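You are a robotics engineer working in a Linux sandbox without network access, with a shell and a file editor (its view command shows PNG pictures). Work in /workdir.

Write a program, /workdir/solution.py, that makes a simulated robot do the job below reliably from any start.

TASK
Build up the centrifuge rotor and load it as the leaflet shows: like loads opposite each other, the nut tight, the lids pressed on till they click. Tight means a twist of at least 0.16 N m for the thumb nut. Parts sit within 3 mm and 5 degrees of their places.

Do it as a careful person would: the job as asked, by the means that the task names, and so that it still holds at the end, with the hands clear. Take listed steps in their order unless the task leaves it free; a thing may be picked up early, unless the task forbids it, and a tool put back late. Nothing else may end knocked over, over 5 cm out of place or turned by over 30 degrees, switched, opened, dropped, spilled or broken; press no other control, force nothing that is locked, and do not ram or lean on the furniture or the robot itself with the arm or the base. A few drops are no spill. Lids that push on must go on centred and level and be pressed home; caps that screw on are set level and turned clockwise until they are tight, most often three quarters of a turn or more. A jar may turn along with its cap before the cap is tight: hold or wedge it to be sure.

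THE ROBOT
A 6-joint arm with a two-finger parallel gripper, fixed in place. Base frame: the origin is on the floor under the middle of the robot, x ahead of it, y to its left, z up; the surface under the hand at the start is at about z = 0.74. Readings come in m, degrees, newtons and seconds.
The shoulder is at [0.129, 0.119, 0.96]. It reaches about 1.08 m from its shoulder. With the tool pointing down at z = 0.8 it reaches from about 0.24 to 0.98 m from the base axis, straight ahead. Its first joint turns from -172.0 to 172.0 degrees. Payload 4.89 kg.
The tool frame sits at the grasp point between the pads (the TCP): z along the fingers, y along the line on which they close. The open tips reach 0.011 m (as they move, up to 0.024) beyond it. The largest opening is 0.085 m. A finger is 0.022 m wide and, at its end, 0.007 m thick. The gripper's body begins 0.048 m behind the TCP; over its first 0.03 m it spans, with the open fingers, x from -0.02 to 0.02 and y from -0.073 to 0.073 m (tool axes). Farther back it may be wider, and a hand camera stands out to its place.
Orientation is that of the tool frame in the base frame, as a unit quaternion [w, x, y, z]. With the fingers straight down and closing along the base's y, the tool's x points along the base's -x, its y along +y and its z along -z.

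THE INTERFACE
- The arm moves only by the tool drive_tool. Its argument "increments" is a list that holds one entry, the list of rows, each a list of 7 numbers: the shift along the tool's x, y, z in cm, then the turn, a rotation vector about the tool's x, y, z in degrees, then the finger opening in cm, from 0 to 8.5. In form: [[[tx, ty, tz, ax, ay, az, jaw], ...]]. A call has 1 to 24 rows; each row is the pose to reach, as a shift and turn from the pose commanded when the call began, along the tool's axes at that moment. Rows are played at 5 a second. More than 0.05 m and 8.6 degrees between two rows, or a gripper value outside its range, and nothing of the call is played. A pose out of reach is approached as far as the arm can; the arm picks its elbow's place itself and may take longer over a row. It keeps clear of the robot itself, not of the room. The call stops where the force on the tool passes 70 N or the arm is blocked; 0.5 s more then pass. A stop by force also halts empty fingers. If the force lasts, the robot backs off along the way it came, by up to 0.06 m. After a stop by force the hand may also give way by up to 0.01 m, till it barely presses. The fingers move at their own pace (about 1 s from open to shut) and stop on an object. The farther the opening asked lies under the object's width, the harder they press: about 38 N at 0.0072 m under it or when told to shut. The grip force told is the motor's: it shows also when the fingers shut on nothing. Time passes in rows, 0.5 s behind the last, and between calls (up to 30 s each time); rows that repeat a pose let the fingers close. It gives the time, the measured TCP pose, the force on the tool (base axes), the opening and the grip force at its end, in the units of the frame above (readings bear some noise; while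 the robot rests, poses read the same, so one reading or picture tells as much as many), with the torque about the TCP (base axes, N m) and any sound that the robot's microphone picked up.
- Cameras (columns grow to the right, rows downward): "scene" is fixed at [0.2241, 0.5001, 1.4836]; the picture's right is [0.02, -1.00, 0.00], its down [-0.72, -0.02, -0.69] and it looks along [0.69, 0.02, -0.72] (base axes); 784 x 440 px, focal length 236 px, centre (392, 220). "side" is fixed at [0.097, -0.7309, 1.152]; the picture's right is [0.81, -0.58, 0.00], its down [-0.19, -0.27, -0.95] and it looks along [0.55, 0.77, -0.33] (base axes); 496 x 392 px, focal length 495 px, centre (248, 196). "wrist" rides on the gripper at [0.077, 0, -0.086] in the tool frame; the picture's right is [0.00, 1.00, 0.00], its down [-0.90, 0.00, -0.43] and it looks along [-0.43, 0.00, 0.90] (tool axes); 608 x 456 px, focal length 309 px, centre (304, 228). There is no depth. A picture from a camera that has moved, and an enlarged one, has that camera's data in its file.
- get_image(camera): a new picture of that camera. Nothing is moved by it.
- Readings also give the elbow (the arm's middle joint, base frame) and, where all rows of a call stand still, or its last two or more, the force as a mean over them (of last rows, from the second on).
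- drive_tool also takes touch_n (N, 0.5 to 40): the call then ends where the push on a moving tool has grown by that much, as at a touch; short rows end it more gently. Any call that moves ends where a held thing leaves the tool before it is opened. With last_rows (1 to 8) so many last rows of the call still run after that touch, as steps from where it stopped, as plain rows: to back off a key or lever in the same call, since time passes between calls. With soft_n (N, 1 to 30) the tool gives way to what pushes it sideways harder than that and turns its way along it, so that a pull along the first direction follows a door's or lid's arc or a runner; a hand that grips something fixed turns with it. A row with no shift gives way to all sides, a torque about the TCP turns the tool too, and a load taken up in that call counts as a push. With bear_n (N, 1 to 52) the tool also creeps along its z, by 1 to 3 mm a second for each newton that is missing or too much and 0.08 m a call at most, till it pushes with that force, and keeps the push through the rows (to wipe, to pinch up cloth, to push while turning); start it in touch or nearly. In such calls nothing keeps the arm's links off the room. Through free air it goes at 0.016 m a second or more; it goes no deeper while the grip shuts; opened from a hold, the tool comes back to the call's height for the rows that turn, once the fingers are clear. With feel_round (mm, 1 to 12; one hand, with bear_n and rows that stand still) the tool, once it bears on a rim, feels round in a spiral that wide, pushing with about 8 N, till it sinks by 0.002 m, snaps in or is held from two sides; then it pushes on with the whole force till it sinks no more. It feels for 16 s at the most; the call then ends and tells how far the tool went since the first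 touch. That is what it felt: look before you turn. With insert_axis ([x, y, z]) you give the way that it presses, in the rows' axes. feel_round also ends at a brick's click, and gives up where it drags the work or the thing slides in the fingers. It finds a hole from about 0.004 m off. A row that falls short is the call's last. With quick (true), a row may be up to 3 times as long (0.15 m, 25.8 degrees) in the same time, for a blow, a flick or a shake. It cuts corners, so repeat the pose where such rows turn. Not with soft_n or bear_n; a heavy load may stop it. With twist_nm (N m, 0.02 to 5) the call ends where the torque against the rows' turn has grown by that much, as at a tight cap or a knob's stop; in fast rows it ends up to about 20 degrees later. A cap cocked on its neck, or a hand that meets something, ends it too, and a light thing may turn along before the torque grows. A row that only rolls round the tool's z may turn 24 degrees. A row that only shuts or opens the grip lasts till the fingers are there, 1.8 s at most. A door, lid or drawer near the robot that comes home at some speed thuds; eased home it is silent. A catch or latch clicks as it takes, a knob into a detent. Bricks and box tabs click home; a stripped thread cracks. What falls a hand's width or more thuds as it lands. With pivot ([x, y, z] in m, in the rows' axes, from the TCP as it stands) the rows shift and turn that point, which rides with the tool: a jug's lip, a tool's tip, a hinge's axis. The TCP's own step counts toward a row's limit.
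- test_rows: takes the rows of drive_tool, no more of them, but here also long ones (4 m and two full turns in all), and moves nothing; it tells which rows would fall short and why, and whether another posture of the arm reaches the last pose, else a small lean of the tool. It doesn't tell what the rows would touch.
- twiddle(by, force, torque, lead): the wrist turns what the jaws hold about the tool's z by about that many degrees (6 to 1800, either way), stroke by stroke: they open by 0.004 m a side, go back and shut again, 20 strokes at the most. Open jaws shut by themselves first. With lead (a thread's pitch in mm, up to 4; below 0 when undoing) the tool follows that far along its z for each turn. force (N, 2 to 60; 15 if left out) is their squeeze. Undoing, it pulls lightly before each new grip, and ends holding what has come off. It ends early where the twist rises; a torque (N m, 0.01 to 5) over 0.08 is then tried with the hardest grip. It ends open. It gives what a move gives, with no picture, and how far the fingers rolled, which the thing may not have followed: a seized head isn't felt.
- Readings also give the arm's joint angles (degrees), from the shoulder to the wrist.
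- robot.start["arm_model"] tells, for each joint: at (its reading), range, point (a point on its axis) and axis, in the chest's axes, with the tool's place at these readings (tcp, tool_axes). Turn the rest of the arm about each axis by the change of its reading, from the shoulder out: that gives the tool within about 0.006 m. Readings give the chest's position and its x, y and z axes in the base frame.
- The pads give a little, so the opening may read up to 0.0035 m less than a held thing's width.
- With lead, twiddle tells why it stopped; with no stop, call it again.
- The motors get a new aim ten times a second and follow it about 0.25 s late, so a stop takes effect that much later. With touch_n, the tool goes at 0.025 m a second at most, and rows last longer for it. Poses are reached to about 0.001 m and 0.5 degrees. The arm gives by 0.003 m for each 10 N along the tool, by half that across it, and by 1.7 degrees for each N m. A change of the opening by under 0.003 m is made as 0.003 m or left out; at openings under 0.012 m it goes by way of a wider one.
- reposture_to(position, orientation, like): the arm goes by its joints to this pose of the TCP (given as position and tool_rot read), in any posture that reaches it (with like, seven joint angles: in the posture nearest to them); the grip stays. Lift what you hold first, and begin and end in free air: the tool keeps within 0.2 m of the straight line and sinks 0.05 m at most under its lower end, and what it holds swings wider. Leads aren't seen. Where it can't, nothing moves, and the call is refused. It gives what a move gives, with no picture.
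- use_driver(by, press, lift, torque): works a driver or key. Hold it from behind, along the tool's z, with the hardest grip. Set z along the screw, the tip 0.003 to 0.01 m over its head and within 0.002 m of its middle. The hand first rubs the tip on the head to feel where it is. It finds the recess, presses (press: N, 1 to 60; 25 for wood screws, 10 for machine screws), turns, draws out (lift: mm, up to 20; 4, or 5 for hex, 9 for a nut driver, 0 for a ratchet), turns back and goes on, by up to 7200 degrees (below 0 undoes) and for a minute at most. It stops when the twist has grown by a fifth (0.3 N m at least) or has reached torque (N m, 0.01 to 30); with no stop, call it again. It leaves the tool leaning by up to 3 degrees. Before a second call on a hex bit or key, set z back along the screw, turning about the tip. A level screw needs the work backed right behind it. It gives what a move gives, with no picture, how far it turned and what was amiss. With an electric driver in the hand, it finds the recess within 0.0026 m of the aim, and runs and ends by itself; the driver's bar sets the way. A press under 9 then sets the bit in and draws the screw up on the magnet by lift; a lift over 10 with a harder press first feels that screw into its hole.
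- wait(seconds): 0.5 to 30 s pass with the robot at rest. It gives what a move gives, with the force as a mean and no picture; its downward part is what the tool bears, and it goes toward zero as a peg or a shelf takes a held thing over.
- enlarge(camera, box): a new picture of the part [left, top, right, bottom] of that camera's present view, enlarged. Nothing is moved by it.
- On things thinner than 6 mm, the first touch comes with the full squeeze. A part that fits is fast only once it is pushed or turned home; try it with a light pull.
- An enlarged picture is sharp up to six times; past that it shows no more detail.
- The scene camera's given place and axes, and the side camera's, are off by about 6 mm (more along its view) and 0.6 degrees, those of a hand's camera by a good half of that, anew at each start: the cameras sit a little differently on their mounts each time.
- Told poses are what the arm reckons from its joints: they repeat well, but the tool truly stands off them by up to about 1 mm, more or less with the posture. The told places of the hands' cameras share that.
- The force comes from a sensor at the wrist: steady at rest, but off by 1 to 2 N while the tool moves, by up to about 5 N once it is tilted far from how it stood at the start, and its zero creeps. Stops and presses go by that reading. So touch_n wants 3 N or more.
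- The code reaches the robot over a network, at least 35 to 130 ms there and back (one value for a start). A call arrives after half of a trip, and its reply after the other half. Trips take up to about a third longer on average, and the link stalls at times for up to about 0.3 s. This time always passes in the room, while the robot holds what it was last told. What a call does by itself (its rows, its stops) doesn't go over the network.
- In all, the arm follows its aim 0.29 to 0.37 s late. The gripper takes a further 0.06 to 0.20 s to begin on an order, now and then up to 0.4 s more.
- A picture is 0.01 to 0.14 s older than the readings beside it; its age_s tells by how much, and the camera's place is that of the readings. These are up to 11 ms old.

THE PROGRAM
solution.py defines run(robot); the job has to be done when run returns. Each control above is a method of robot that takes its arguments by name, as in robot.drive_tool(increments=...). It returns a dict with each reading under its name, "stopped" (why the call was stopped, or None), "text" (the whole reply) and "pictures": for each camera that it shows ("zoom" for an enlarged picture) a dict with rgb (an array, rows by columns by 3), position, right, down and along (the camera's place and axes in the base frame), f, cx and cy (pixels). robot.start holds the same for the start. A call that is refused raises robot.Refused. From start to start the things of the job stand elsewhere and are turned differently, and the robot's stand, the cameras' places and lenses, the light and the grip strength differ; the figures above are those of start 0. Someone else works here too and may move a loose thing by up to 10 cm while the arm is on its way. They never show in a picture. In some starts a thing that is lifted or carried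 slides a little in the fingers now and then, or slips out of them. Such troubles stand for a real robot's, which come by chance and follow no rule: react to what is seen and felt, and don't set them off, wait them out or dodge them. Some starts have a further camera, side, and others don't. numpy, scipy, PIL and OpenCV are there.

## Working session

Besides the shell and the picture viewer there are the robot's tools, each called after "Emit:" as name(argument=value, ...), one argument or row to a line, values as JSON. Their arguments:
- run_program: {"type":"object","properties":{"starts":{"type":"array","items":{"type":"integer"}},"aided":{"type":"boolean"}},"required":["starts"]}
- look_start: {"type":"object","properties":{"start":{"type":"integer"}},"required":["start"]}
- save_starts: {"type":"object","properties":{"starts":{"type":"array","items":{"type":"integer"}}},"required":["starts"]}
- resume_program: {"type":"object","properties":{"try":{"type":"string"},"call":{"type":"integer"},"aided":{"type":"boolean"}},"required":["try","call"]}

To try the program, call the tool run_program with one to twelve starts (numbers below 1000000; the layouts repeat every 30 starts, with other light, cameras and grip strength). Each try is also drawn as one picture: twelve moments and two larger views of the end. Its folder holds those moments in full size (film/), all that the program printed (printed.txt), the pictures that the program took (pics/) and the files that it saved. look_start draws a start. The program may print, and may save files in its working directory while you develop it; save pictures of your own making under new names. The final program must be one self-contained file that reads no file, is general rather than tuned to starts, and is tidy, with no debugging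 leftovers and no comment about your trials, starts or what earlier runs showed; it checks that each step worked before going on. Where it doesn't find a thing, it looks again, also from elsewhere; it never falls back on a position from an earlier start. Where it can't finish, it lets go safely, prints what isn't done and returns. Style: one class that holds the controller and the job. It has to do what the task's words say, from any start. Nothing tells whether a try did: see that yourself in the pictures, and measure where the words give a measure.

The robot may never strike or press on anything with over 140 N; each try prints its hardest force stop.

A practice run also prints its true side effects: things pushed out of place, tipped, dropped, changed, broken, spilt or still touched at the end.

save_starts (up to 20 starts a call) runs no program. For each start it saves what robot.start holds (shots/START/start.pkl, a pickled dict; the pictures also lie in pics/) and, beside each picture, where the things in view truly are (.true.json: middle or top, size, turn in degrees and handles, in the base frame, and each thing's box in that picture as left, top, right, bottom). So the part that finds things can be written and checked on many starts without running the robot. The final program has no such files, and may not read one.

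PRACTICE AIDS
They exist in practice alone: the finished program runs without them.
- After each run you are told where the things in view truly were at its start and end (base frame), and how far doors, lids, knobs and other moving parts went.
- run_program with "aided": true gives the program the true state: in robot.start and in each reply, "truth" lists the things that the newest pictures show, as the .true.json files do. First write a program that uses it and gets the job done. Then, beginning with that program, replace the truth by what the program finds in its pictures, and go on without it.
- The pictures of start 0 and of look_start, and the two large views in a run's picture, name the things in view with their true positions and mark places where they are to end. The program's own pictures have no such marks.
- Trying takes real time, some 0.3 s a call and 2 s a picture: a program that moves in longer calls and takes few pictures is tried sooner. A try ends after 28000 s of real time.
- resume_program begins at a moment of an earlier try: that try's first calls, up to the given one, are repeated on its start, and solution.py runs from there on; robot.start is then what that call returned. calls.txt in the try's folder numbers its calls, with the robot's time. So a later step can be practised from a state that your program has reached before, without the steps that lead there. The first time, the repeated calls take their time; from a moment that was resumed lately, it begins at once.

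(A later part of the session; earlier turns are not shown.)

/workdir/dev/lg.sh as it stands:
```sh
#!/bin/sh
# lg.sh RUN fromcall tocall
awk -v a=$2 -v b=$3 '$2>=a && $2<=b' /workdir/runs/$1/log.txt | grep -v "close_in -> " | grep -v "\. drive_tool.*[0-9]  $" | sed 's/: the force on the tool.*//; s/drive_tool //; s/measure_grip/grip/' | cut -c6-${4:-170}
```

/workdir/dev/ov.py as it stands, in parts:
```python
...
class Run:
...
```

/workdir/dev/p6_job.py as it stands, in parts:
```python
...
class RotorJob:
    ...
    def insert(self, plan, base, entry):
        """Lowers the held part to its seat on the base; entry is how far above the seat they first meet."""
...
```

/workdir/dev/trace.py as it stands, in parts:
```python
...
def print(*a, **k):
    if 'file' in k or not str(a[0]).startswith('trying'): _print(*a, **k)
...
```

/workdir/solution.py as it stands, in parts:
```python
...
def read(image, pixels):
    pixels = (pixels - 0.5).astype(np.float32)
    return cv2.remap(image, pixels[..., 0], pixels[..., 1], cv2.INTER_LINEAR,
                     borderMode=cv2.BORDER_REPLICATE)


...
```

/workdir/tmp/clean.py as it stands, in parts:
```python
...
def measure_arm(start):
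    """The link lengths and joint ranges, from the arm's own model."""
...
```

View /workdir/tmp/m1.png

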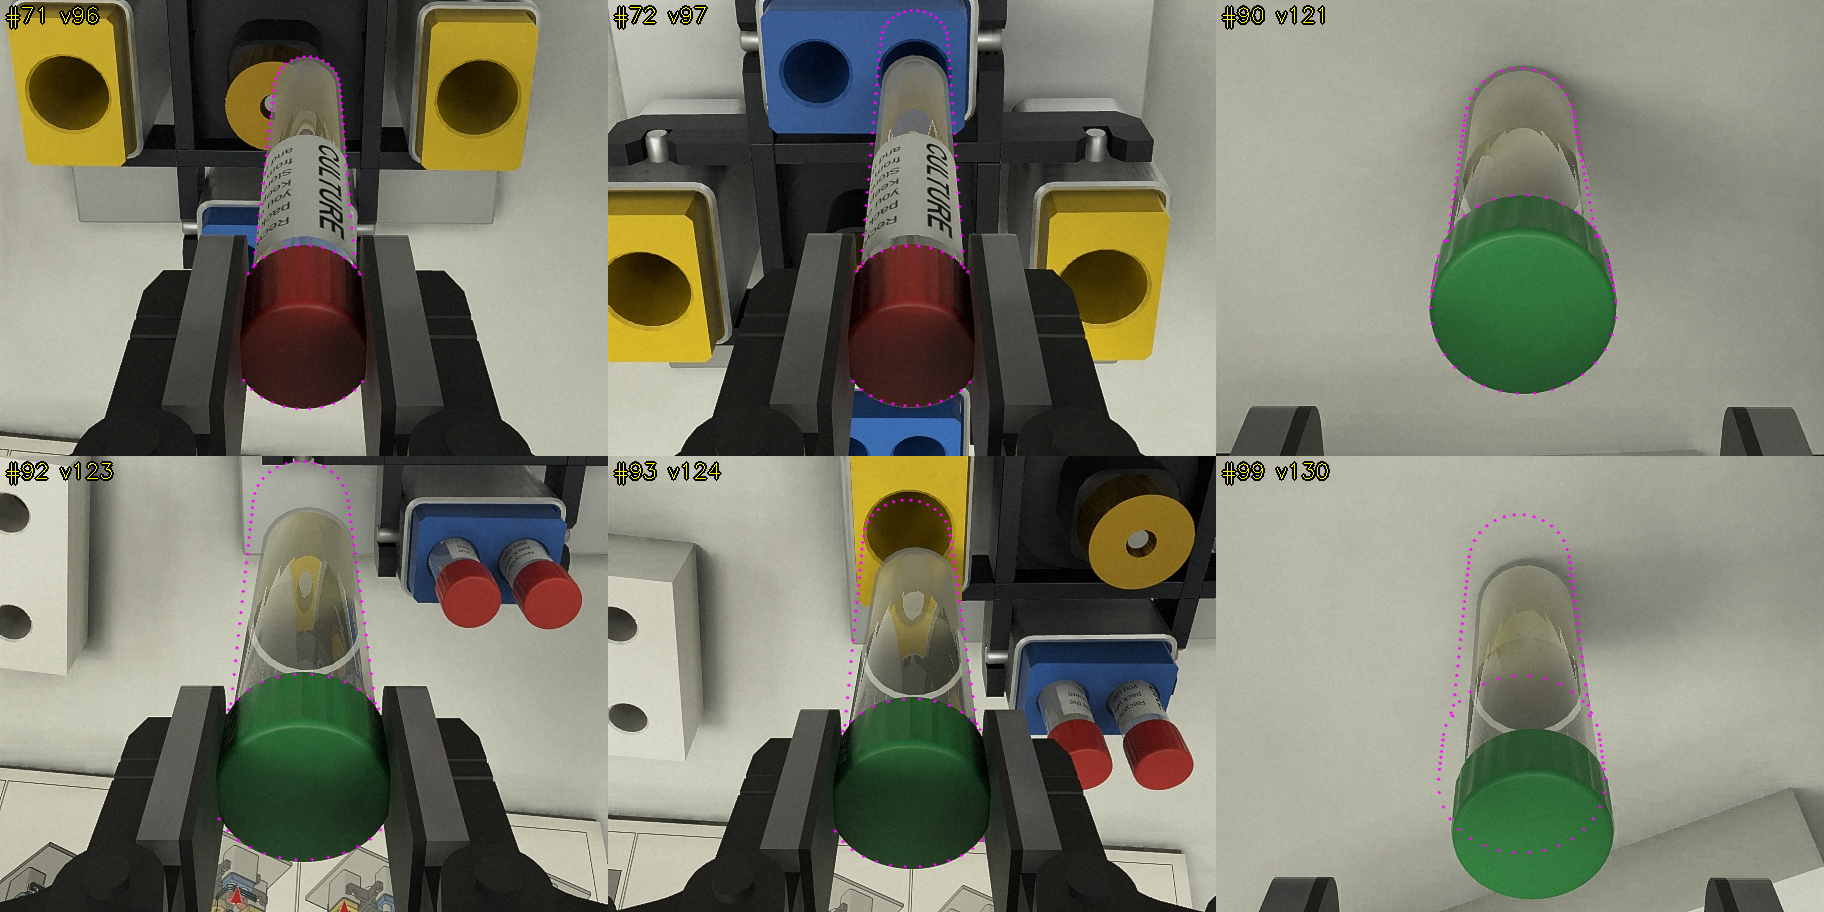

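View /workdir/tmp/m.png

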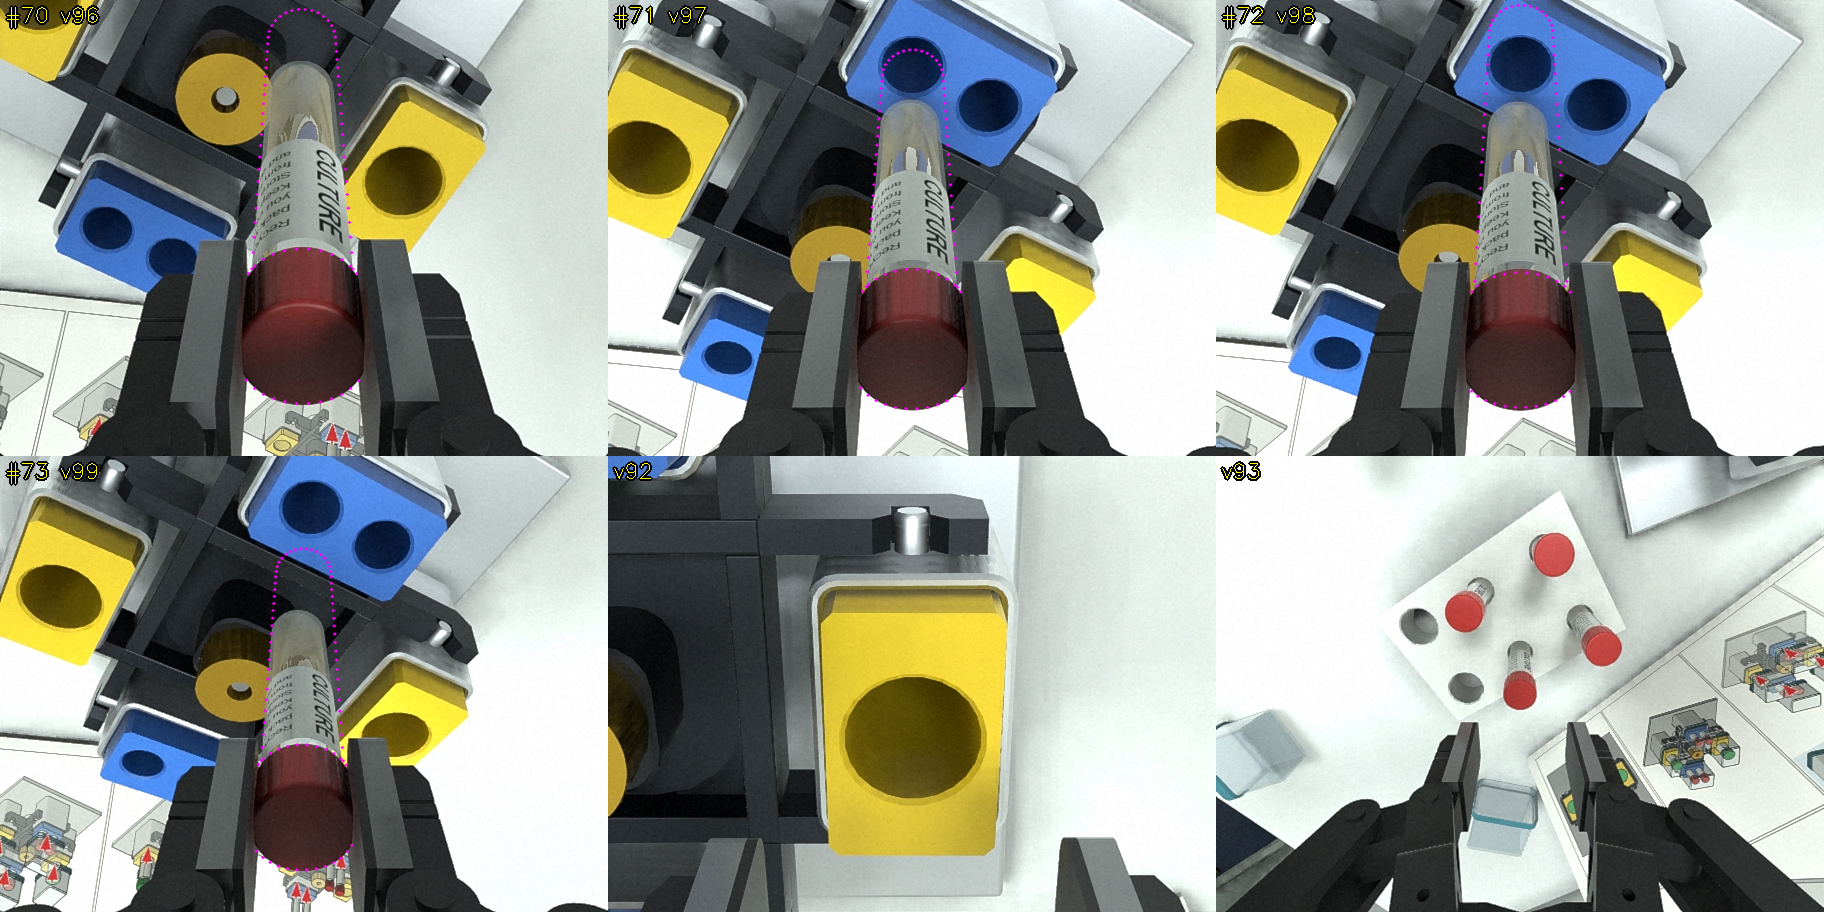

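```bash
cd /workdir && for s in 1 3 4 5 7 27; do echo == $s; awk '/====/{k=$5} /measure_grip/ && k!="tube" && k!="bottle" {print k, $0}' runs/013_start$s/log.txt | python -c "
import sys,re
for l in sys.stdin:
    v=[float(x) for x in re.findall(r'-?\d+\.\d+',l)]
    if max(map(abs,v[2:]))>1.5 or v[1]<.6: print(' '.join(l.split()))
"; done; dev/lg.sh 013_start1 144 230;  dev/lg.sh 013_start5 196 320; dev/lg.sh 013_start27 537 580
```

```text
== 1
bucket 481 134 measure_grip -> q0 0.50 best 0.64 (-0.7 0.1 4.9|-0.0 0.1 -0.2) foot [-0.6 0.1 4.9] #17
== 3
== 4
bucket 553 183 measure_grip -> q0 0.39 best 0.79 (0.1 -0.1 4.8|-0.1 0.0 -0.0) foot [ 0.1 -0. 4.8] #30
== 5
bucket 626 240 measure_grip -> q0 0.35 best 0.38 (-0.8 -0.0 1.5|-0.1 5.3 0.1) foot [3.4 0. 5.4] #41
bucket 686 277 measure_grip -> q0 0.61 best 0.64 (-0.1 0.2 0.5|-0.1 7.2 0.1) foot [5.8 0.1 5.6] #48
== 7
bucket 507 135 measure_grip -> q0 0.80 best 0.80 (0.6 -0.0 -2.0|0.2 -0.3 0.2) foot [ 0.3 -0.2 -2. ] #19
bucket 587 179 measure_grip -> q0 0.33 best 0.67 (0.6 -0.1 3.8|0.1 -0.4 0.0) foot [ 0.1 -0.2 3.8] #33
yellow 790 268 measure_grip -> q0 0.47 best 0.72 (-0.1 -0.1 4.9|0.0 -0.1 0.1) foot [-0.1 -0.1 4.9] #59
== 27
bucket 652 212 measure_grip -> q0 0.32 best 0.84 (1.7 -0.0 6.3|-0.3 -0.2 -0.0) foot [1.5 0.3 6.3] #39
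lid 1461 550 measure_grip -> q0 0.21 best 0.27 (5.1 -0.1 7.9|0.1 7.6 -0.1) foot [ 8.4 -0.2 4.1] #116
 144   confirm -> bucket q0.84 n328 [580.4 210.4 11.0|90.7 t0.2] (-0.1 -0.1 0.1|0.2 -0.0 -0.1) #19
 144  put -> seat err (-0.0 -0.2 -0.0|0.0 -0.2 -0.1)
 144  put ======== bucket clock 385.5
 145   plan -> cost 1.6 (hold 1.0 w40 take 0.0 o58 lean 0 leave 0.5 o48 lean 0) [646.5 404.8 -0.0|56.1 t0.0]
 149    confirm -> bucket q0.56 n347 [646.4 405.5 -2.5|58.1 t0.7] (0.4 0.6 -2.5|0.6 0.3 0.2) #21
 153   take -> width 40.1
 154     . {} z 226.9 [-1.6, 0.4, 0.1] [-0.08, -0.23, 0.01] 0.0305 stopped in row 5: the held thing left the tool; the commanded pose is  
 154     !! travel the part slipped out of the fingers
 154   search [0.653 0.395 0.887]
 163    confirm -> lid q0.00 n118 [578.5 12.1 23.6|-127.1 t87.4] (-0.2 0.0 0.1|-0.0 0.9 -0.0) #23
 163   search -> blu[470.2 -82.4 0.0|13.2 t0.0] blu[529.9 -327.8 0.0|84.8 t0.0] yel[459.5 179.6 -0.0|42.0 t0.0] yel[839.0 -236.3 0.0|142.1 t0.0] bot[878.1 -63.4 0.0|
 164   plan -> cost 1.6 (hold 1.0 w40 take 0.1 o58 lean 0 leave 0.5 o48 lean 0) [516.6 575.8 -0.0|107.6 t0.0]
 168    confirm -> bucket q0.77 n347 [516.7 575.9 -0.5|107.6 t0.1] (0.1 -0.1 -0.5|0.0 0.1 -0.1) #28
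 172   take -> width 40.1
 174    confirm -> rotor q0.74 n555 [646.4 211.4 45.3|90.8 t0.2] (-0.0 0.0 0.1|0.0 -0.1 -0.1) #29
 175    grip -> q0 0.80 best 0.80 (-0.5 -0.1 0.3|-0.3 -0.1 0.1) foot [-0.6  0.3  0.3] #30
 179    grip -> q0 0.79 best 0.79 (-0.0 0.0 0.0|-0.1 -0.0 -0.0) foot [-0.   0.1  0. ] #31
 182     . {'touch_n': 6} z 91.5 [-0.8, 0.2, 2.1] [-0.03, -0.1, 0.04] 0.0401 stopped in row 6
 185   confirm -> bucket q0.83 n332 [712.4 212.4 11.3|90.9 t0.2] (0.0 0.1 0.3|-0.2 0.0 0.1) #32
 185  put -> seat err (0.1 0.0 0.5|-0.3 -0.0 0.1)
 185  put ======== bucket clock 446.3
 186   plan -> cost 1.6 (hold 1.0 w40 take 0.2 o58 lean 0 leave 0.4 o48 lean 0) [487.0 288.1 -0.0|116.6 t0.0]
 191    confirm -> bucket q0.82 n345 [487.3 287.9 -0.5|-63.4 t0.0] (0.2 -0.1 -0.5|-0.0 0.0 0.1) #35
 195   take -> width 40.1
 197    confirm -> rotor q0.75 n512 [646.5 211.5 45.3|90.8 t0.1] (0.1 -0.0 -0.0|-0.0 -0.1 0.0) #36
 198    grip -> q0 0.85 best 0.85 (-0.4 -0.1 0.3|-0.3 0.1 -0.0) foot [-0.3  0.2  0.3] #37
 202    grip -> q0 0.84 best 0.84 (-0.0 0.0 0.0|-0.0 -0.0 -0.0) foot [-0.1  0.1  0. ] #38
 205     . {'touch_n': 6} z 91.3 [-0.7, 0.3, 1.5] [0.0, -0.07, 0.04] 0.0401 stopped in row 6
 208   confirm -> bucket q0.80 n332 [647.9 145.9 11.3|0.7 t0.3] (0.5 0.5 0.3|0.3 -0.0 -0.1) #39
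 208  put -> seat err (0.5 0.5 0.3|0.3 -0.1 -0.1)
 208  put ======== bucket clock 482.0
 208   plan -> none
 209   plan -> cost 8.0 (hold 2.0 w58 take 2.0 o76 lean 29 leave 4.0 o72 lean 59) [615.8 475.6 20.0|-38.1 t90.0]
 211    confirm -> bucket q0.20 n354 [616.2 474.2 20.0|141.9 t90.0] (-1.2 0.0 0.9|0.0 0.0 -0.0) #40
 213    confirm -> bucket q0.26 n338 [613.7 474.9 20.1|143.3 t88.9] (1.2 -0.1 1.9|1.1 -1.4 -0.9) #41
 213    !! take the part is not where it was
 213   search [0.616 0.476 0.76 ]
 222    confirm -> bucket q0.32 n595 [616.2 475.5 20.0|142.7 t90.0] (-0.4 -0.0 -0.1|0.0 -0.8 -0.0) #44
 222   search -> blu[470.2 -82.4 0.0|13.2 t0.0] blu[529.9 -327.8 0.0|84.8 t0.0] yel[459.6 179.4 -0.0|42.2 t0.0] yel[839.0 -236.3 0.0|142.1 t0.0] bot[878.1 -63.4 0.0|
 222   plan -> none
 223   plan -> cost 8.0 (hold 2.0 w58 take 2.0 o76 lean 29 leave 4.0 o72 lean 59) [615.8 475.6 20.0|141.9 t90.0]
 225    confirm -> bucket q0.20 n354 [616.6 474.0 20.0|141.9 t90.0] (-1.6 -0.0 0.8|0.0 0.0 -0.0) #45
 227    confirm -> bucket q0.26 n337 [613.9 474.8 20.3|143.1 t89.0] (1.0 -0.3 1.8|1.0 -1.2 -0.8) #46
 227    !! take the part is not where it was
 227   search [0.616 0.476 0.76 ]
 196   confirm -> bucket q0.72 n342 [643.3 36.1 11.3|0.1 t0.2] (-0.0 0.8 0.4|-0.1 -0.1 0.2) #33
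 196  put -> seat err (-0.1 0.7 0.5|-0.2 -0.1 0.2)
 196  put ======== bucket clock 458.9
 197   plan -> cost 1.5 (hold 1.0 w40 take 0.1 o58 lean 0 leave 0.4 o48 lean 0) [505.0 553.0 0.0|147.3 t0.0]
 201    confirm -> bucket q0.67 n347 [504.9 552.5 -0.9|-32.6 t0.1] (0.0 -0.1 -0.9|-0.0 0.1 0.4) #35
 205    . {} z 118.9 [0.1, 0.0, -0.7] [0.02, 0.0, -0.03] 0.03 stopped in row 3: the held thing left the tool; the commanded pose is  
 205    !! take the part slipped out of the fingers
 205   search [0.505 0.552 0.779]
 214   search -> blu[558.1 -332.3 0.0|50.5 t0.0] blu[794.2 -76.4 0.0|62.3 t0.0] yel[521.3 -212.1 0.0|75.3 t0.0] yel[500.2 -103.3 0.0|86.2 t0.0] bot[798.4 70.3 -0.0|5
 214   plan -> none
 215   plan -> cost 7.5 (hold 1.5 w58 take 3.0 o76 lean 44 leave 3.0 o72 lean 45) [558.7 628.8 20.0|-32.8 t90.0]
 217    confirm -> bucket q0.28 n362 [556.5 628.8 20.0|147.9 t90.0] (1.9 -0.0 1.2|-0.0 -0.7 -0.0) #36
 219    confirm -> bucket q0.33 n344 [557.0 627.1 20.1|145.7 t89.9] (0.5 -0.1 2.3|0.1 1.5 0.4) #37
 219    !! take the part is not where it was
 219   search [0.559 0.629 0.76 ]
 228    confirm -> bucket q0.28 n618 [557.3 628.2 20.1|147.6 t89.9] (0.3 -0.0 -1.0|-0.0 -1.9 0.0) #38
 228   search -> blu[558.1 -332.3 0.0|50.5 t0.0] blu[794.2 -76.4 0.0|62.3 t0.0] yel[521.3 -212.1 0.0|75.3 t0.0] yel[500.2 -103.3 0.0|86.2 t0.0] bot[798.4 70.3 -0.0|5
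 228   plan -> none
 229   plan -> cost 7.5 (hold 1.5 w58 take 3.0 o76 lean 44 leave 3.0 o72 lean 45) [557.0 627.1 20.1|145.7 t89.9]
 231    confirm -> bucket q0.26 n362 [556.3 628.0 20.1|145.8 t89.9] (1.1 -0.0 -0.4|-0.0 -0.0 -0.0) #39
 233    confirm -> bucket q0.38 n341 [554.6 626.6 20.6|146.1 t89.9] (1.7 -0.5 1.8|-0.1 -0.4 -0.1) #40
 237   take -> width 58.4
 240    grip -> q0 0.35 best 0.38 (-0.8 -0.0 1.5|-0.1 5.3 0.1) foot [3.4 0.  5.4] #41
 243     . {'touch_n': 4} z 75.1 [1.1, 0.3, 0.7] [-0.07, 0.12, -0.12] 0.058 stopped in row 5
 246    confirm -> bucket q0.38 n337 [461.2 400.6 -0.8|131.2 t0.4] (0.1 -1.0 -0.8|-0.4 -0.1 0.2) #42
 247   plan -> cost 1.6 (hold 1.0 w40 take 0.2 o58 lean 0 leave 0.4 o48 lean 0) [461.2 400.6 -0.8|131.2 t0.4]
 249    confirm -> bucket q0.28 n350 [461.3 400.8 -0.8|-48.5 t0.4] (-0.0 0.2 -0.0|-0.0 0.0 0.3) #43
 251    confirm -> bucket q0.38 n345 [461.1 400.6 -0.6|-48.8 t0.1] (-0.0 -0.1 0.2|-0.3 -0.1 -0.1) #44
 255   take -> width 40.0
 256     . {} z 224.7 [-0.1, -0.4, 0.1] [0.05, -0.01, -0.02] 0.0304 stopped in row 4: the held thing left the tool; the commanded pose is  
 256     !! travel the part slipped out of the fingers
 256   search [0.462 0.4   0.885]
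 265    confirm -> stand q0.44 n168 [643.5 101.5 -0.7|90.2 t0.1] (0.1 -0.1 -0.0|0.0 -0.0 0.3) #45
 265   search -> blu[558.1 -332.3 0.0|50.5 t0.0] blu[794.2 -76.4 0.0|62.3 t0.0] yel[521.3 -212.1 0.0|75.3 t0.0] yel[500.2 -103.3 0.0|86.2 t0.0] bot[798.4 70.3 -0.0|5
 265   plan -> none
 266   plan -> cost 7.5 (hold 1.5 w58 take 3.0 o76 lean 45 leave 3.0 o72 lean 45) [561.6 475.4 20.0|-64.7 t90.0]
 268    confirm -> bucket q0.37 n364 [561.0 479.2 20.0|118.6 t90.0] (3.6 0.0 -1.1|-0.0 -3.3 -0.0) #46
 270    confirm -> bucket q0.78 n346 [560.4 483.0 19.6|122.3 t90.0] (3.7 0.4 -1.3|0.0 -3.7 -0.1) #47
 274   take -> width 58.0
 277    grip -> q0 0.61 best 0.64 (-0.1 0.2 0.5|-0.1 7.2 0.1) foot [5.8 0.1 5.6] #48
 280     . {'touch_n': 4} z 74.7 [0.5, 0.5, 0.8] [-0.1, 0.02, -0.07] 0.058 stopped in row 5
 283    confirm -> bucket q0.24 n333 [519.6 429.9 -1.1|128.9 t2.1] (-0.1 0.6 -1.1|2.1 0.1 -0.7) #49
 283   search [0.52 0.43 0.74]
 292    confirm -> bucket q0.28 n1029 [520.8 430.9 0.0|129.5 t0.0] (-0.1 -1.0 0.0|0.0 0.0 -0.1) #51
 292   search -> blu[558.1 -332.3 0.0|50.5 t0.0] blu[794.2 -76.4 0.0|62.3 t0.0] yel[521.3 -212.1 0.0|75.3 t0.0] yel[500.2 -103.3 0.0|86.2 t0.0] bot[798.4 70.3 -0.0|5
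 293    . test_rows {'would fall short': 'row 3, 4, 5, 6, 7, 8 (row 3: joint 6 at its end (1 is at the shoulder); short by 0.01 m and 102.0 degrees; another posture 
 294    . test_rows {'would fall short': 'row 3, 4, 5, 6, 7, 8 (row 3: joint 6 at its end (1 is at the shoulder); short by 0.01 m and 102.0 degrees; another posture 
 295    . test_rows {'would fall short': 'row 3, 4, 5, 6, 7, 8 (row 3: joint 6 at its end (1 is at the shoulder); short by 0.009 m and 102.0 degrees; another posture
 296   plan -> cost 3.2 (hold 2.5 w58 take 0.0 o76 lean 0 leave 0.7 o66 lean 0) [519.9 430.4 0.0|129.6 t0.0]
 298    confirm -> bucket q0.21 n342 [521.6 431.5 -0.0|128.9 t0.0] (-0.2 -2.0 -0.0|0.0 -0.0 -0.7) #52
 300    confirm -> bucket q0.26 n340 [520.1 430.5 -0.5|130.3 t1.5] (-0.0 -0.2 -0.5|1.5 -0.3 0.7) #53
 300    !! take the part is not where it was
 300   search [0.52 0.43 0.74]
 309    confirm -> bucket q0.27 n1030 [520.8 430.8 0.0|129.7 t0.0] (-0.2 -0.9 0.0|-0.0 -0.0 0.1) #55
 309   search -> blu[558.1 -332.3 0.0|50.5 t0.0] blu[794.2 -76.4 0.0|62.3 t0.0] yel[521.3 -212.1 0.0|75.3 t0.0] yel[500.2 -103.3 0.0|86.2 t0.0] bot[798.4 70.3 -0.0|5
 310    . test_rows {'would fall short': 'row 3, 4, 5, 6, 7, 8 (row 3: joint 6 at its end (1 is at the shoulder); short by 0.01 m and 102.0 degrees; another posture 
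 311    . test_rows {'would fall short': 'row 3, 4, 5, 6, 7, 8 (row 3: joint 6 at its end (1 is at the shoulder); short by 0.01 m and 102.0 degrees; another posture 
 312    . test_rows {'would fall short': 'row 3, 4, 5, 6, 7, 8 (row 3: joint 6 at its end (1 is at the shoulder); short by 0.009 m and 102.0 degrees; another posture
 313   plan -> cost 3.2 (hold 2.5 w58 take 0.0 o76 lean 0 leave 0.7 o66 lean 0) [519.9 430.4 0.0|129.6 t0.0]
 315    confirm -> bucket q0.23 n342 [521.8 431.4 -0.0|128.9 t0.0] (-0.4 -2.1 -0.0|0.0 0.0 -0.7) #56
 317    confirm -> bucket q0.27 n341 [520.4 431.5 -0.3|129.7 t1.2] (0.6 -1.1 -0.3|1.0 -0.7 0.1) #57
 317    !! take the part is not where it was
 317   search [0.52 0.43 0.74]
 537   confirm -> bottle UNSEEN
 537  put -> seat err (-0.0 -0.0 -0.0|0.0 -0.1 30.0)
 537  put ======== lid clock 938.3
 537   plan -> none
 538   plan -> cost 8.1 (hold 1.5 w60 take 3.5 o78 lean 47 leave 3.0 o74 lean 45) [512.2 -204.0 23.6|-172.6 t87.4]
 543    confirm -> lid q0.59 n346 [512.1 -203.4 23.0|-172.9 t87.3] (0.2 -0.7 -0.3|0.1 0.1 -0.1) #115
 547   take -> width 59.6
 550    grip -> q0 0.21 best 0.27 (5.1 -0.1 7.9|0.1 7.6 -0.1) foot [ 8.4 -0.2  4.1] #116
 556    confirm -> lid q0.70 n312 [494.5 -474.6 -0.2|43.0 t0.1] (-0.4 -5.9 -0.2|-0.0 -0.0 -3.2) #117
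 557   plan -> cost 0.2 (hold 0.0 w42 take 0.2 o60 lean 0 leave 0.0 o50 lean 0) [494.5 -474.6 -0.2|43.0 t0.1]
 560    confirm -> lid q0.28 n368 [494.9 -474.8 -0.2|-137.4 t0.1] (-0.1 0.3 -0.0|0.0 -0.0 -0.3) #119
 562    confirm -> lid q0.26 n388 [494.8 -474.6 -0.7|-137.0 t0.0] (-0.1 0.2 -0.5|-0.0 -0.0 0.0) #121
 562    !! take the part is not where it was
 562   search [ 0.495 -0.475  0.74 ]
 571    confirm -> lid q0.32 n1079 [495.1 -475.1 -0.2|-136.9 t0.1] (-0.1 0.8 -0.0|-0.0 -0.0 0.1) #124
 571   search -> lid[373.5 -453.3 23.6|-60.0 t87.4] lid[570.5 -303.1 23.6|-145.1 t87.4] lid[494.5 -474.6 -0.2|-137.0 t0.1] lid[461.3 -354.3 23.6|100.0 t87.4] sta[730
 572   plan -> cost 0.2 (hold 0.0 w42 take 0.2 o60 lean 0 leave 0.0 o50 lean 0) [494.5 -474.6 -0.2|-137.0 t0.1]
 575    confirm -> lid q0.29 n369 [494.9 -474.9 -0.2|-137.1 t0.1] (-0.1 0.5 -0.0|-0.0 -0.0 -0.1) #129
 577    confirm -> lid q0.26 n388 [494.7 -474.9 -0.5|-137.1 t0.1] (0.1 0.3 -0.4|-0.1 -0.1 -0.1) #131
 577    !! take the part is not where it was
 577   search [ 0.495 -0.475  0.74 ]
```

```bash
cd /workdir && python dev/ov.py 013_start5 37 41 44 48 49 53 && cp tmp/m.png tmp/m1.png && python dev/ov.py 013_start27 115 116 117 119 121 v160 && cp tmp/m.png tmp/m2.png && python dev/ov.py 013_start1 17 21 41 44
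```

```text
(no output)
```

View /workdir/tmp/m1.png

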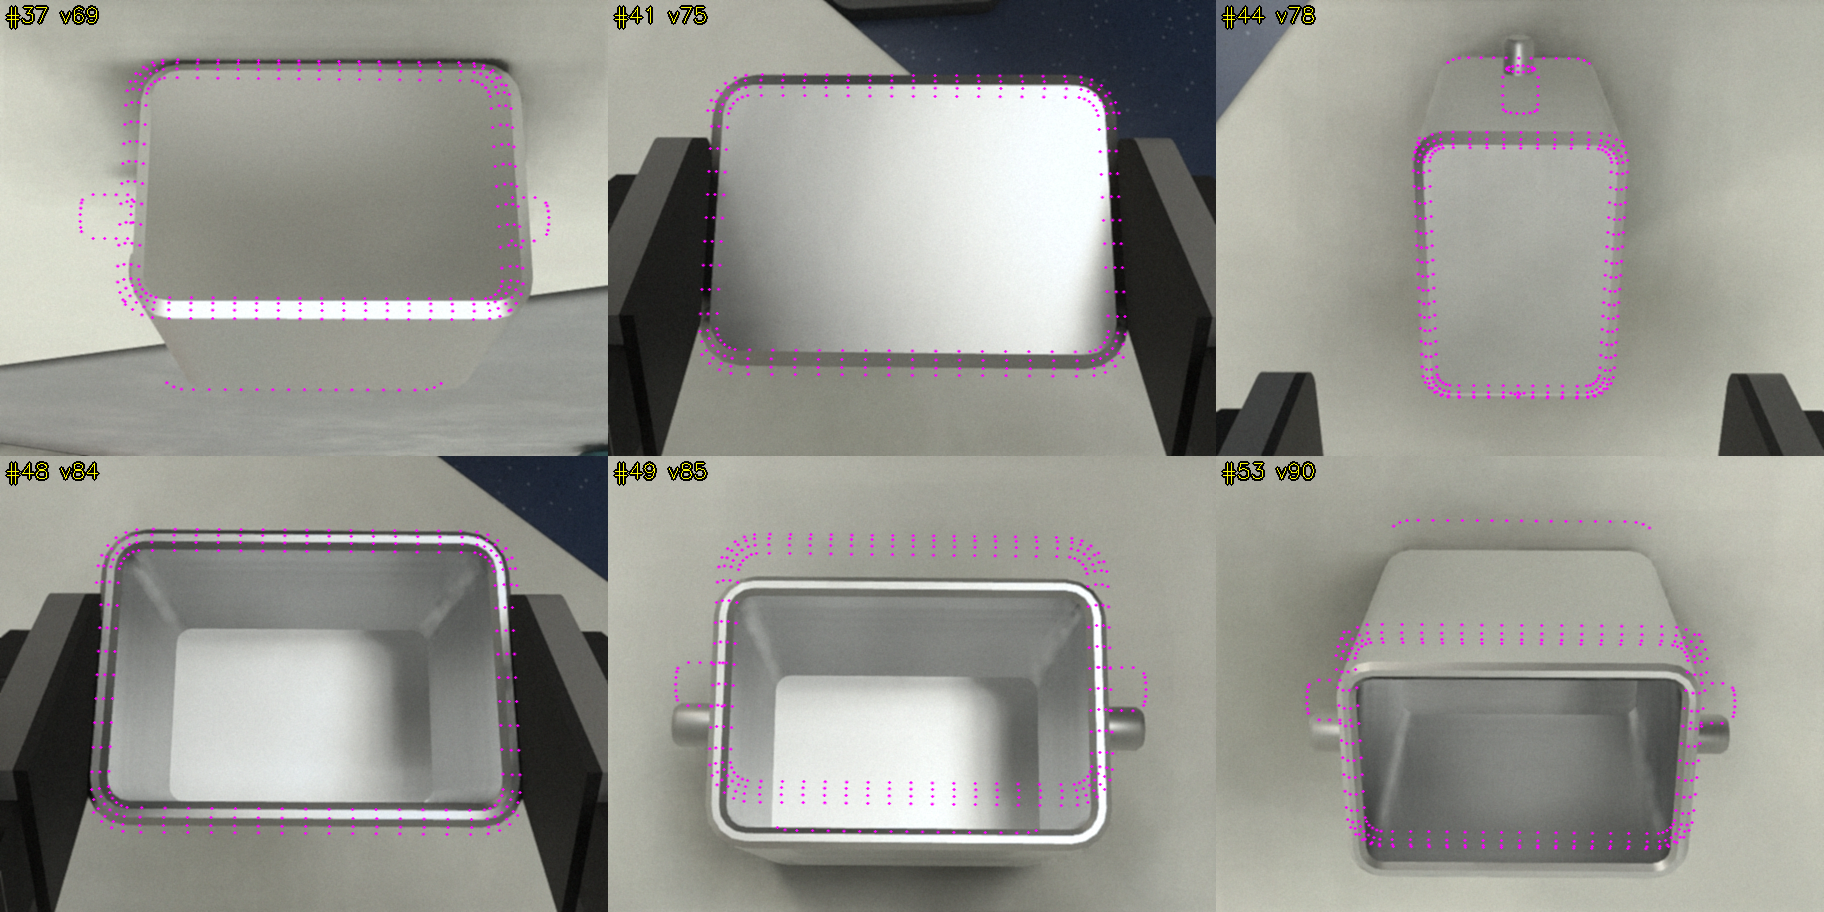

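View /workdir/tmp/m2.png

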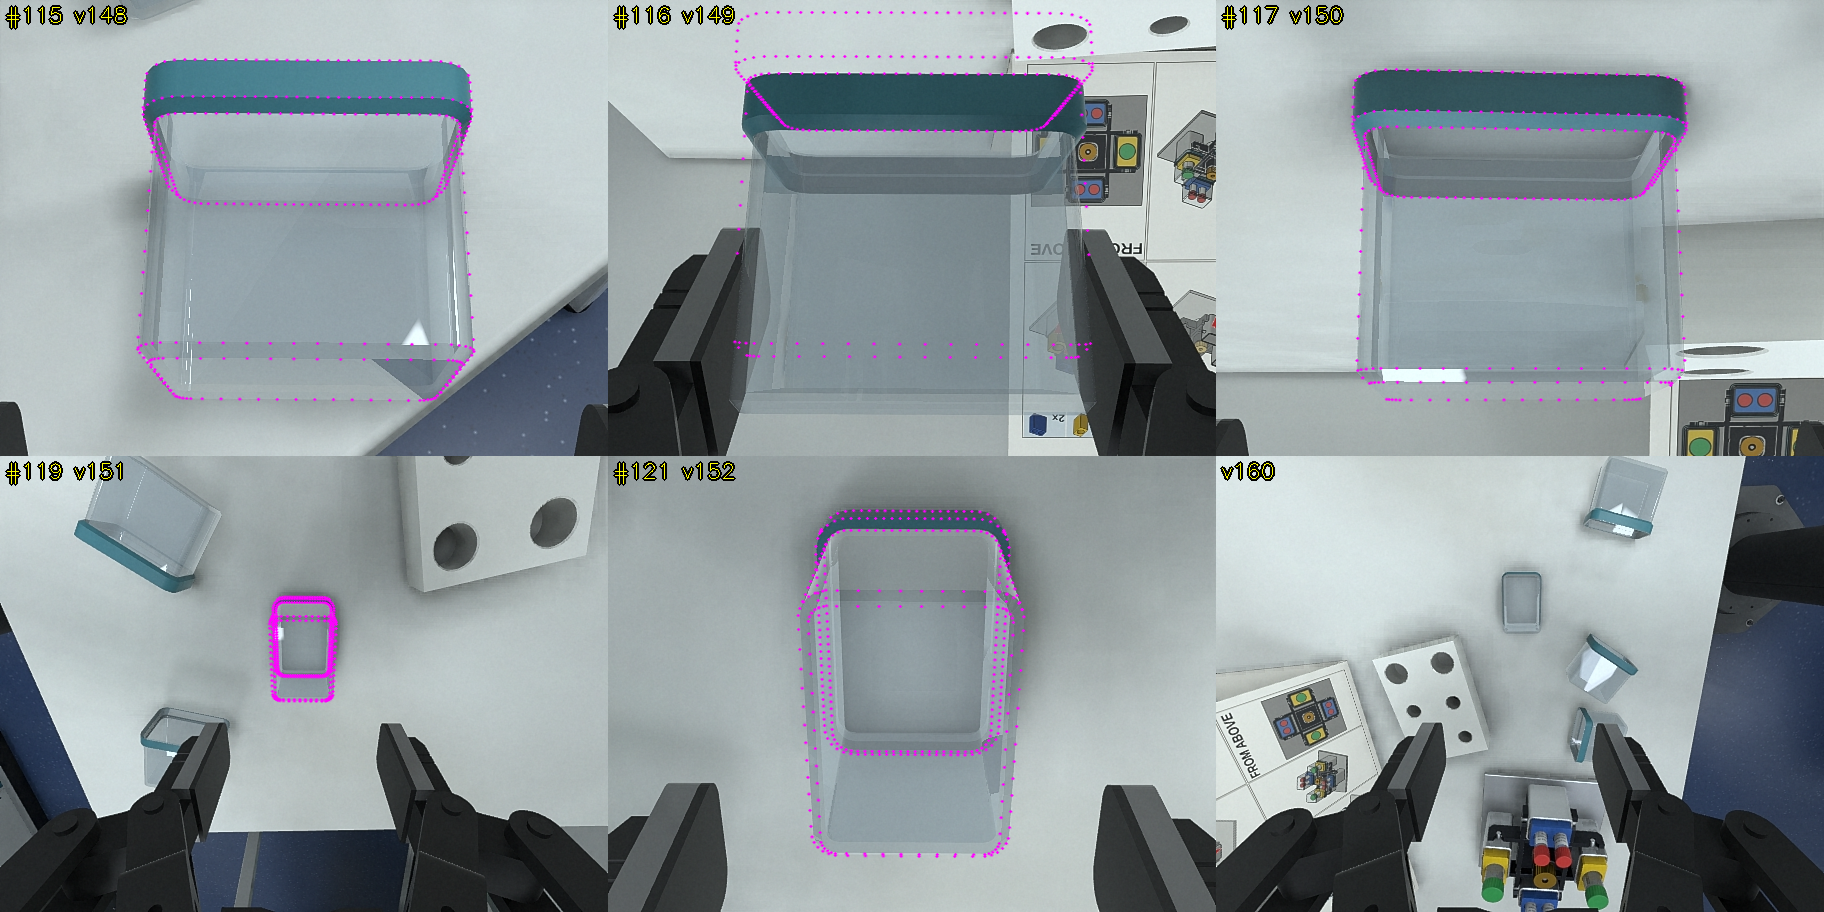

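```bash
cd /workdir && cat > tmp/t8.py <<'E'
import sys; sys.path.insert(0,'dev')
from ov import *
np.set_printoptions(precision=1,suppress=True,linewidth=200)
r=Run('013_start5'); R=r.rec['replies']
print(R[291][2].get('joint angles'), R[290][2].get('joint angles'))
for i in (292,295):
    print(np.array(R[i][1]['increments'][0])); print(R[i][2]['text'][:600])
print(measure_arm(r.rec['start']).limits)
for i in (204,255): print(R[i][2]['text'][:900]); print(np.array(R[i][1]['increments'][0])[:6])
E
python tmp/t8.py; grep -h "would fall" runs/013*/log.txt | cut -c1-200 | awk '{$1="";$2="";print}' | sort | uniq -c
```

```text
None [35.5, 18.3, 0.0, 84.8, 103.9, 94.9, -97.5]
[[   0.7   -0.2    2.2   -0.8   -1.4   55.8    7.2]
 [   1.6   -0.2    4.8   -3.5   -1.9  119.6    7.2]
 [   2.4   -0.1    7.2    7.7   -0.2 -176.3    7.2]
 [   1.9   -0.7   14.6    7.7   -0.2 -176.3    7.2]
 [   1.1   -0.1   21.7    7.7   -0.2 -176.3    7.2]
 [   1.9   -0.7   14.6    7.7   -0.2 -176.3    7.2]
 [   2.4   -0.1    7.2    7.7   -0.2 -176.3    7.2]
 [   6.6    0.3    7.6   -7.7   -0.2  176.1    7.2]
 [  18.8    3.4    8.7   -6.8   -1.5  154.6    7.2]
 [  29.9    8.8    9.6   -5.8   -2.5  133.1    7.2]
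 [  29.6    8.4   16.5   -5.8   -2.5  133.1    7.2]
 [  28.8    8.8   23.    -5.8   -2.5  133.1    7.2]]
would fall short: row 3, 4, 5, 6, 7, 8 (row 3: joint 6 at its end (1 is at the shoulder); short by 0.01 m and 102.0 degrees; another posture of the arm reaches the last pose)
[[ 0.8 -0.2  2.5 -0.5 -1.6 31.2  7.2]
 [ 1.6 -0.2  5.  -1.9 -3.  62.3  7.2]
 [ 2.4 -0.1  7.5 -4.1 -3.8 93.4  7.2]
 [ 1.8 -0.7 14.8 -4.1 -3.8 93.4  7.2]
 [ 1.1 -0.1 21.9 -4.1 -3.8 93.4  7.2]
 [ 1.8 -0.7 14.8 -4.1 -3.8 93.4  7.2]
 [ 2.4 -0.1  7.5 -4.1 -3.8 93.4  7.2]
 [ 6.6  0.3  7.8 -3.8 -4.  86.2  7.2]
 [18.8  3.4  8.9 -2.8 -4.5 64.7  7.2]
 [29.9  8.8  9.9 -1.9 -4.8 43.2  7.2]
 [29.6  8.4 16.7 -1.9 -4.8 43.2  7.2]
 [28.7  8.8 23.2 -1.9 -4.8 43.2  7.2]]
every row is in reach
[[-170.  170.]
 [ -95.  112.]
 [   2.  164.]
 [ -66.  273.]
 [-170.  170.]
 [-175.  175.]]
clock: 472.2
position: [0.5052, 0.5525, 0.8589]
tool_rot: [-0.001, 0.282, 0.96, -0.002]
force: [0.1, 0.0, -0.7]
wrist_torque: [0.02, 0.0, -0.03]
grip_width: 0.03
grip_force: 0.1
joint angles: [40.3, 37.5, 0.0, 82.5, 119.7, 90.0, 73.0]
elbow: [0.2529, 0.172, 1.297]
joints allow a turn about the tool's z of: [100.0, -240.0]
chest position: [-0.0, -0.0001, 0.9599]
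chest axes: [[1.0, 0.0, 0.0], [0.0, 1.0, 0.0], [0.0, 0.0, 1.0]]
stopped in row 3: the held thing left the tool; the commanded pose is now the measured one
[[ 0.  -0.  -1.3  0.   0.   0.   3. ]
 [ 0.  -0.  -2.7  0.   0.   0.   3. ]
 [ 0.  -0.  -4.   0.   0.   0.   3. ]]
clock: 550.2
position: [0.4617, 0.4002, 0.9647]
tool_rot: [0.001, 0.415, 0.91, 0.002]
force: [-0.1, -0.4, 0.1]
wrist_torque: [0.05, -0.01, -0.02]
grip_width: 0.0304
grip_force: 0.0
joint angles: [31.2, 12.9, 0.0, 102.4, 115.7, 90.0, 80.4]
elbow: [0.1383, 0.0552, 1.3742]
joints allow a turn about the tool's z of: [90.0, -250.0]
chest position: [-0.0, -0.0001, 0.9599]
chest axes: [[1.0, 0.0, 0.0], [0.0, 1.0, 0.0], [0.0, 0.0, 1.0]]
stopped in row 4: the held thing left the tool; the commanded pose is now the measured one
[[  0.    0.   -3.5   0.    0.    0.    3. ]
 [  0.    0.   -7.    0.    0.    0.    3. ]
 [  0.    0.  -10.6   0.    0.    0.    3. ]
 [  0.    0.  -10.6   0.    0.    0.    3. ]
 [ -3.7   1.2 -10.6   0.   -0.   -6.1   3. ]
 [ -7.5   2.1 -10.7   0.   -0.  -12.3   3. ]]
      1   . test_rows {'would fall short': 'row 3 (row 3: joint 6 at its end (1 is at the shoulder); short by 0.032 m and 32.0 degrees; another posture of the arm reaches t
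      1   . test_rows {'would fall short': 'row 3 (row 3: joint 6 at its end (1 is at the shoulder); short by 0.033 m and 36.0 degrees; another posture of the arm reaches t
      1   . test_rows {'would fall short': 'row 3 (row 3: joint 6 at its end (1 is at the shoulder); short by 0.052 m and 57.0 degrees; another posture of the arm reaches t
      1   . test_rows {'would fall short': 'row 3 (row 3: joint 6 at its end (1 is at the shoulder); short by 0.055 m and 55.0 degrees; another posture of the arm reaches t
      1   . test_rows {'would fall short': 'row 3 (row 3: joint 6 at its end (1 is at the shoulder); short by 0.06 m and 66.0 degrees; another posture of the arm reaches th
      1   . test_rows {'would fall short': 'row 3 (row 3: joint 6 at its end (1 is at the shoulder); short by 0.061 m and 67.0 degrees; another posture of the arm reaches t
      1   . test_rows {'would fall short': 'row 3 (row 3: joint 6 at its end (1 is at the shoulder); short by 0.062 m and 61.0 degrees; another posture of the arm reaches t
      1   . test_rows {'would fall short': 'row 3 (row 3: joint 6 at its end (1 is at the shoulder); short by 0.063 m and 62.0 degrees; another posture of the arm reaches t
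      7   . test_rows {'would fall short': 'row 3, 4, 5, 6, 7, 8 (row 3: joint 6 at its end (1 is at the shoulder); short by 0.009 m and 102.0 degrees; another posture of t
     14   . test_rows {'would fall short': 'row 3, 4, 5, 6, 7, 8 (row 3: joint 6 at its end (1 is at the shoulder); short by 0.01 m and 102.0 degrees; another posture of th
      1   . test_rows {'would fall short': 'row 3, 4, 5, 6, 7, 8 (row 3: joint 6 at its end (1 is at the shoulder); short by 0.045 m and 115.0 degrees; another posture of t
```

```bash
cd /workdir && sed -n 200,206p runs/013_start5/calls.txt; cat > tmp/probe.py <<'E'
def run(robot):
    jaw = float(open('/workdir/tmp/jaw.txt').read())
    def go(zs):
        r = robot.drive_tool(increments=[[[0, 0, z, 0, 0, 0, jaw] for z in zs]])
        print(r['clock'], r['position'], r['grip_width'], r['grip_force'], r['stopped'], r.get('heard'))
        return r
    go([0, 0])
    for k in range(4):
        if go([-1.3, -2.7, -4])['stopped']: break
        robot.get_image(camera='wrist')
    robot.get_image(camera='wrist')
E
cp tmp/probe.py solution.py; echo 3.75 > tmp/jaw.txt
```

```text
200 464.6 s drive_tool
201 464.6 s enlarge
202 466.0 s drive_tool
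203 469.1 s drive_tool
204 470.8 s drive_tool
205 472.2 s drive_tool
206 472.2 s test_rows
```

Emit:
resume_program(
  try="013_start5",
  call=203,
)

```text
start 5: the program ran to its end; ended at 472 s after 3 calls; force stops 0; side effects: none; picture: runs/014_start5/film.png
truly, at the start (base frame, m): rotor stand middle [0.644, 0.101, 0.787], turned -90.0 degrees; centrifuge rotor middle [0.782, 0.486, 0.758], turned -132.0 degrees; rotor bucket middle [0.479, 0.274, 0.773], turned 69.0 degrees; tube adapter middle [0.794, -0.077, 0.776], turned -118.0 degrees; culture tube middle [0.664, -0.04, 0.795], turned -90.0 degrees; culture tube middle [0.664, -0.09, 0.795], turned -90.0 degrees; rotor bucket middle [0.623, 0.473, 0.773], turned 85.0 degrees; tube adapter middle [0.558, -0.333, 0.776], turned 50.0 degrees; culture tube middle [0.716, -0.04, 0.795], turned -90.0 degrees; culture tube middle [0.716, -0.09, 0.795], turned -90.0 degrees; rotor bucket middle [0.501, 0.421, 0.773], turned -171.0 degrees; tube adapter middle [0.5, -0.104, 0.776], turned 86.0 degrees; specimen bottle middle [0.552, -0.071, 0.79], turned 7.0 degrees; rotor bucket middle [0.505, 0.552, 0.773], turned -33.0 degrees; tube adapter middle [0.521, -0.212, 0.776], turned 75.0 degrees; specimen bottle middle [0.799, 0.07, 0.79], turned -76.0 degrees
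truly, at the end (base frame, m): rotor stand middle [0.644, 0.101, 0.787], turned -90.0 degrees; centrifuge rotor middle [0.644, 0.101, 0.804], turned 180.0 degrees; rotor bucket middle [0.709, 0.101, 0.785], turned -90.0 degrees; tube adapter middle [0.794, -0.077, 0.776], turned -118.0 degrees; culture tube middle [0.664, -0.04, 0.795], turned -90.0 degrees; culture tube middle [0.664, -0.09, 0.795], turned -90.0 degrees; rotor bucket middle [0.643, 0.036, 0.785], turned 0.0 degrees; tube adapter middle [0.558, -0.333, 0.776], turned 50.0 degrees; culture tube middle [0.716, -0.04, 0.795], turned -90.0 degrees; culture tube middle [0.716, -0.09, 0.795], turned -90.0 degrees; rotor bucket middle [0.578, 0.102, 0.785], turned 90.0 degrees; tube adapter middle [0.5, -0.104, 0.776], turned 86.0 degrees; specimen bottle middle [0.552, -0.071, 0.79], turned 7.0 degrees; rotor bucket middle [0.48, 0.511, 0.76], turned -32.0 degrees; tube adapter middle [0.521, -0.212, 0.776], turned 75.0 degrees; specimen bottle middle [0.799, 0.07, 0.79], turned -76.0 degrees
470.8 [0.5053, 0.5521, 0.8193] 0.04 20.0 None None
472.2 [0.5052, 0.5524, 0.8589] 0.0368 0.0 stopped in row 3: the held thing left the tool; the commanded pose is now the measured one None
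```

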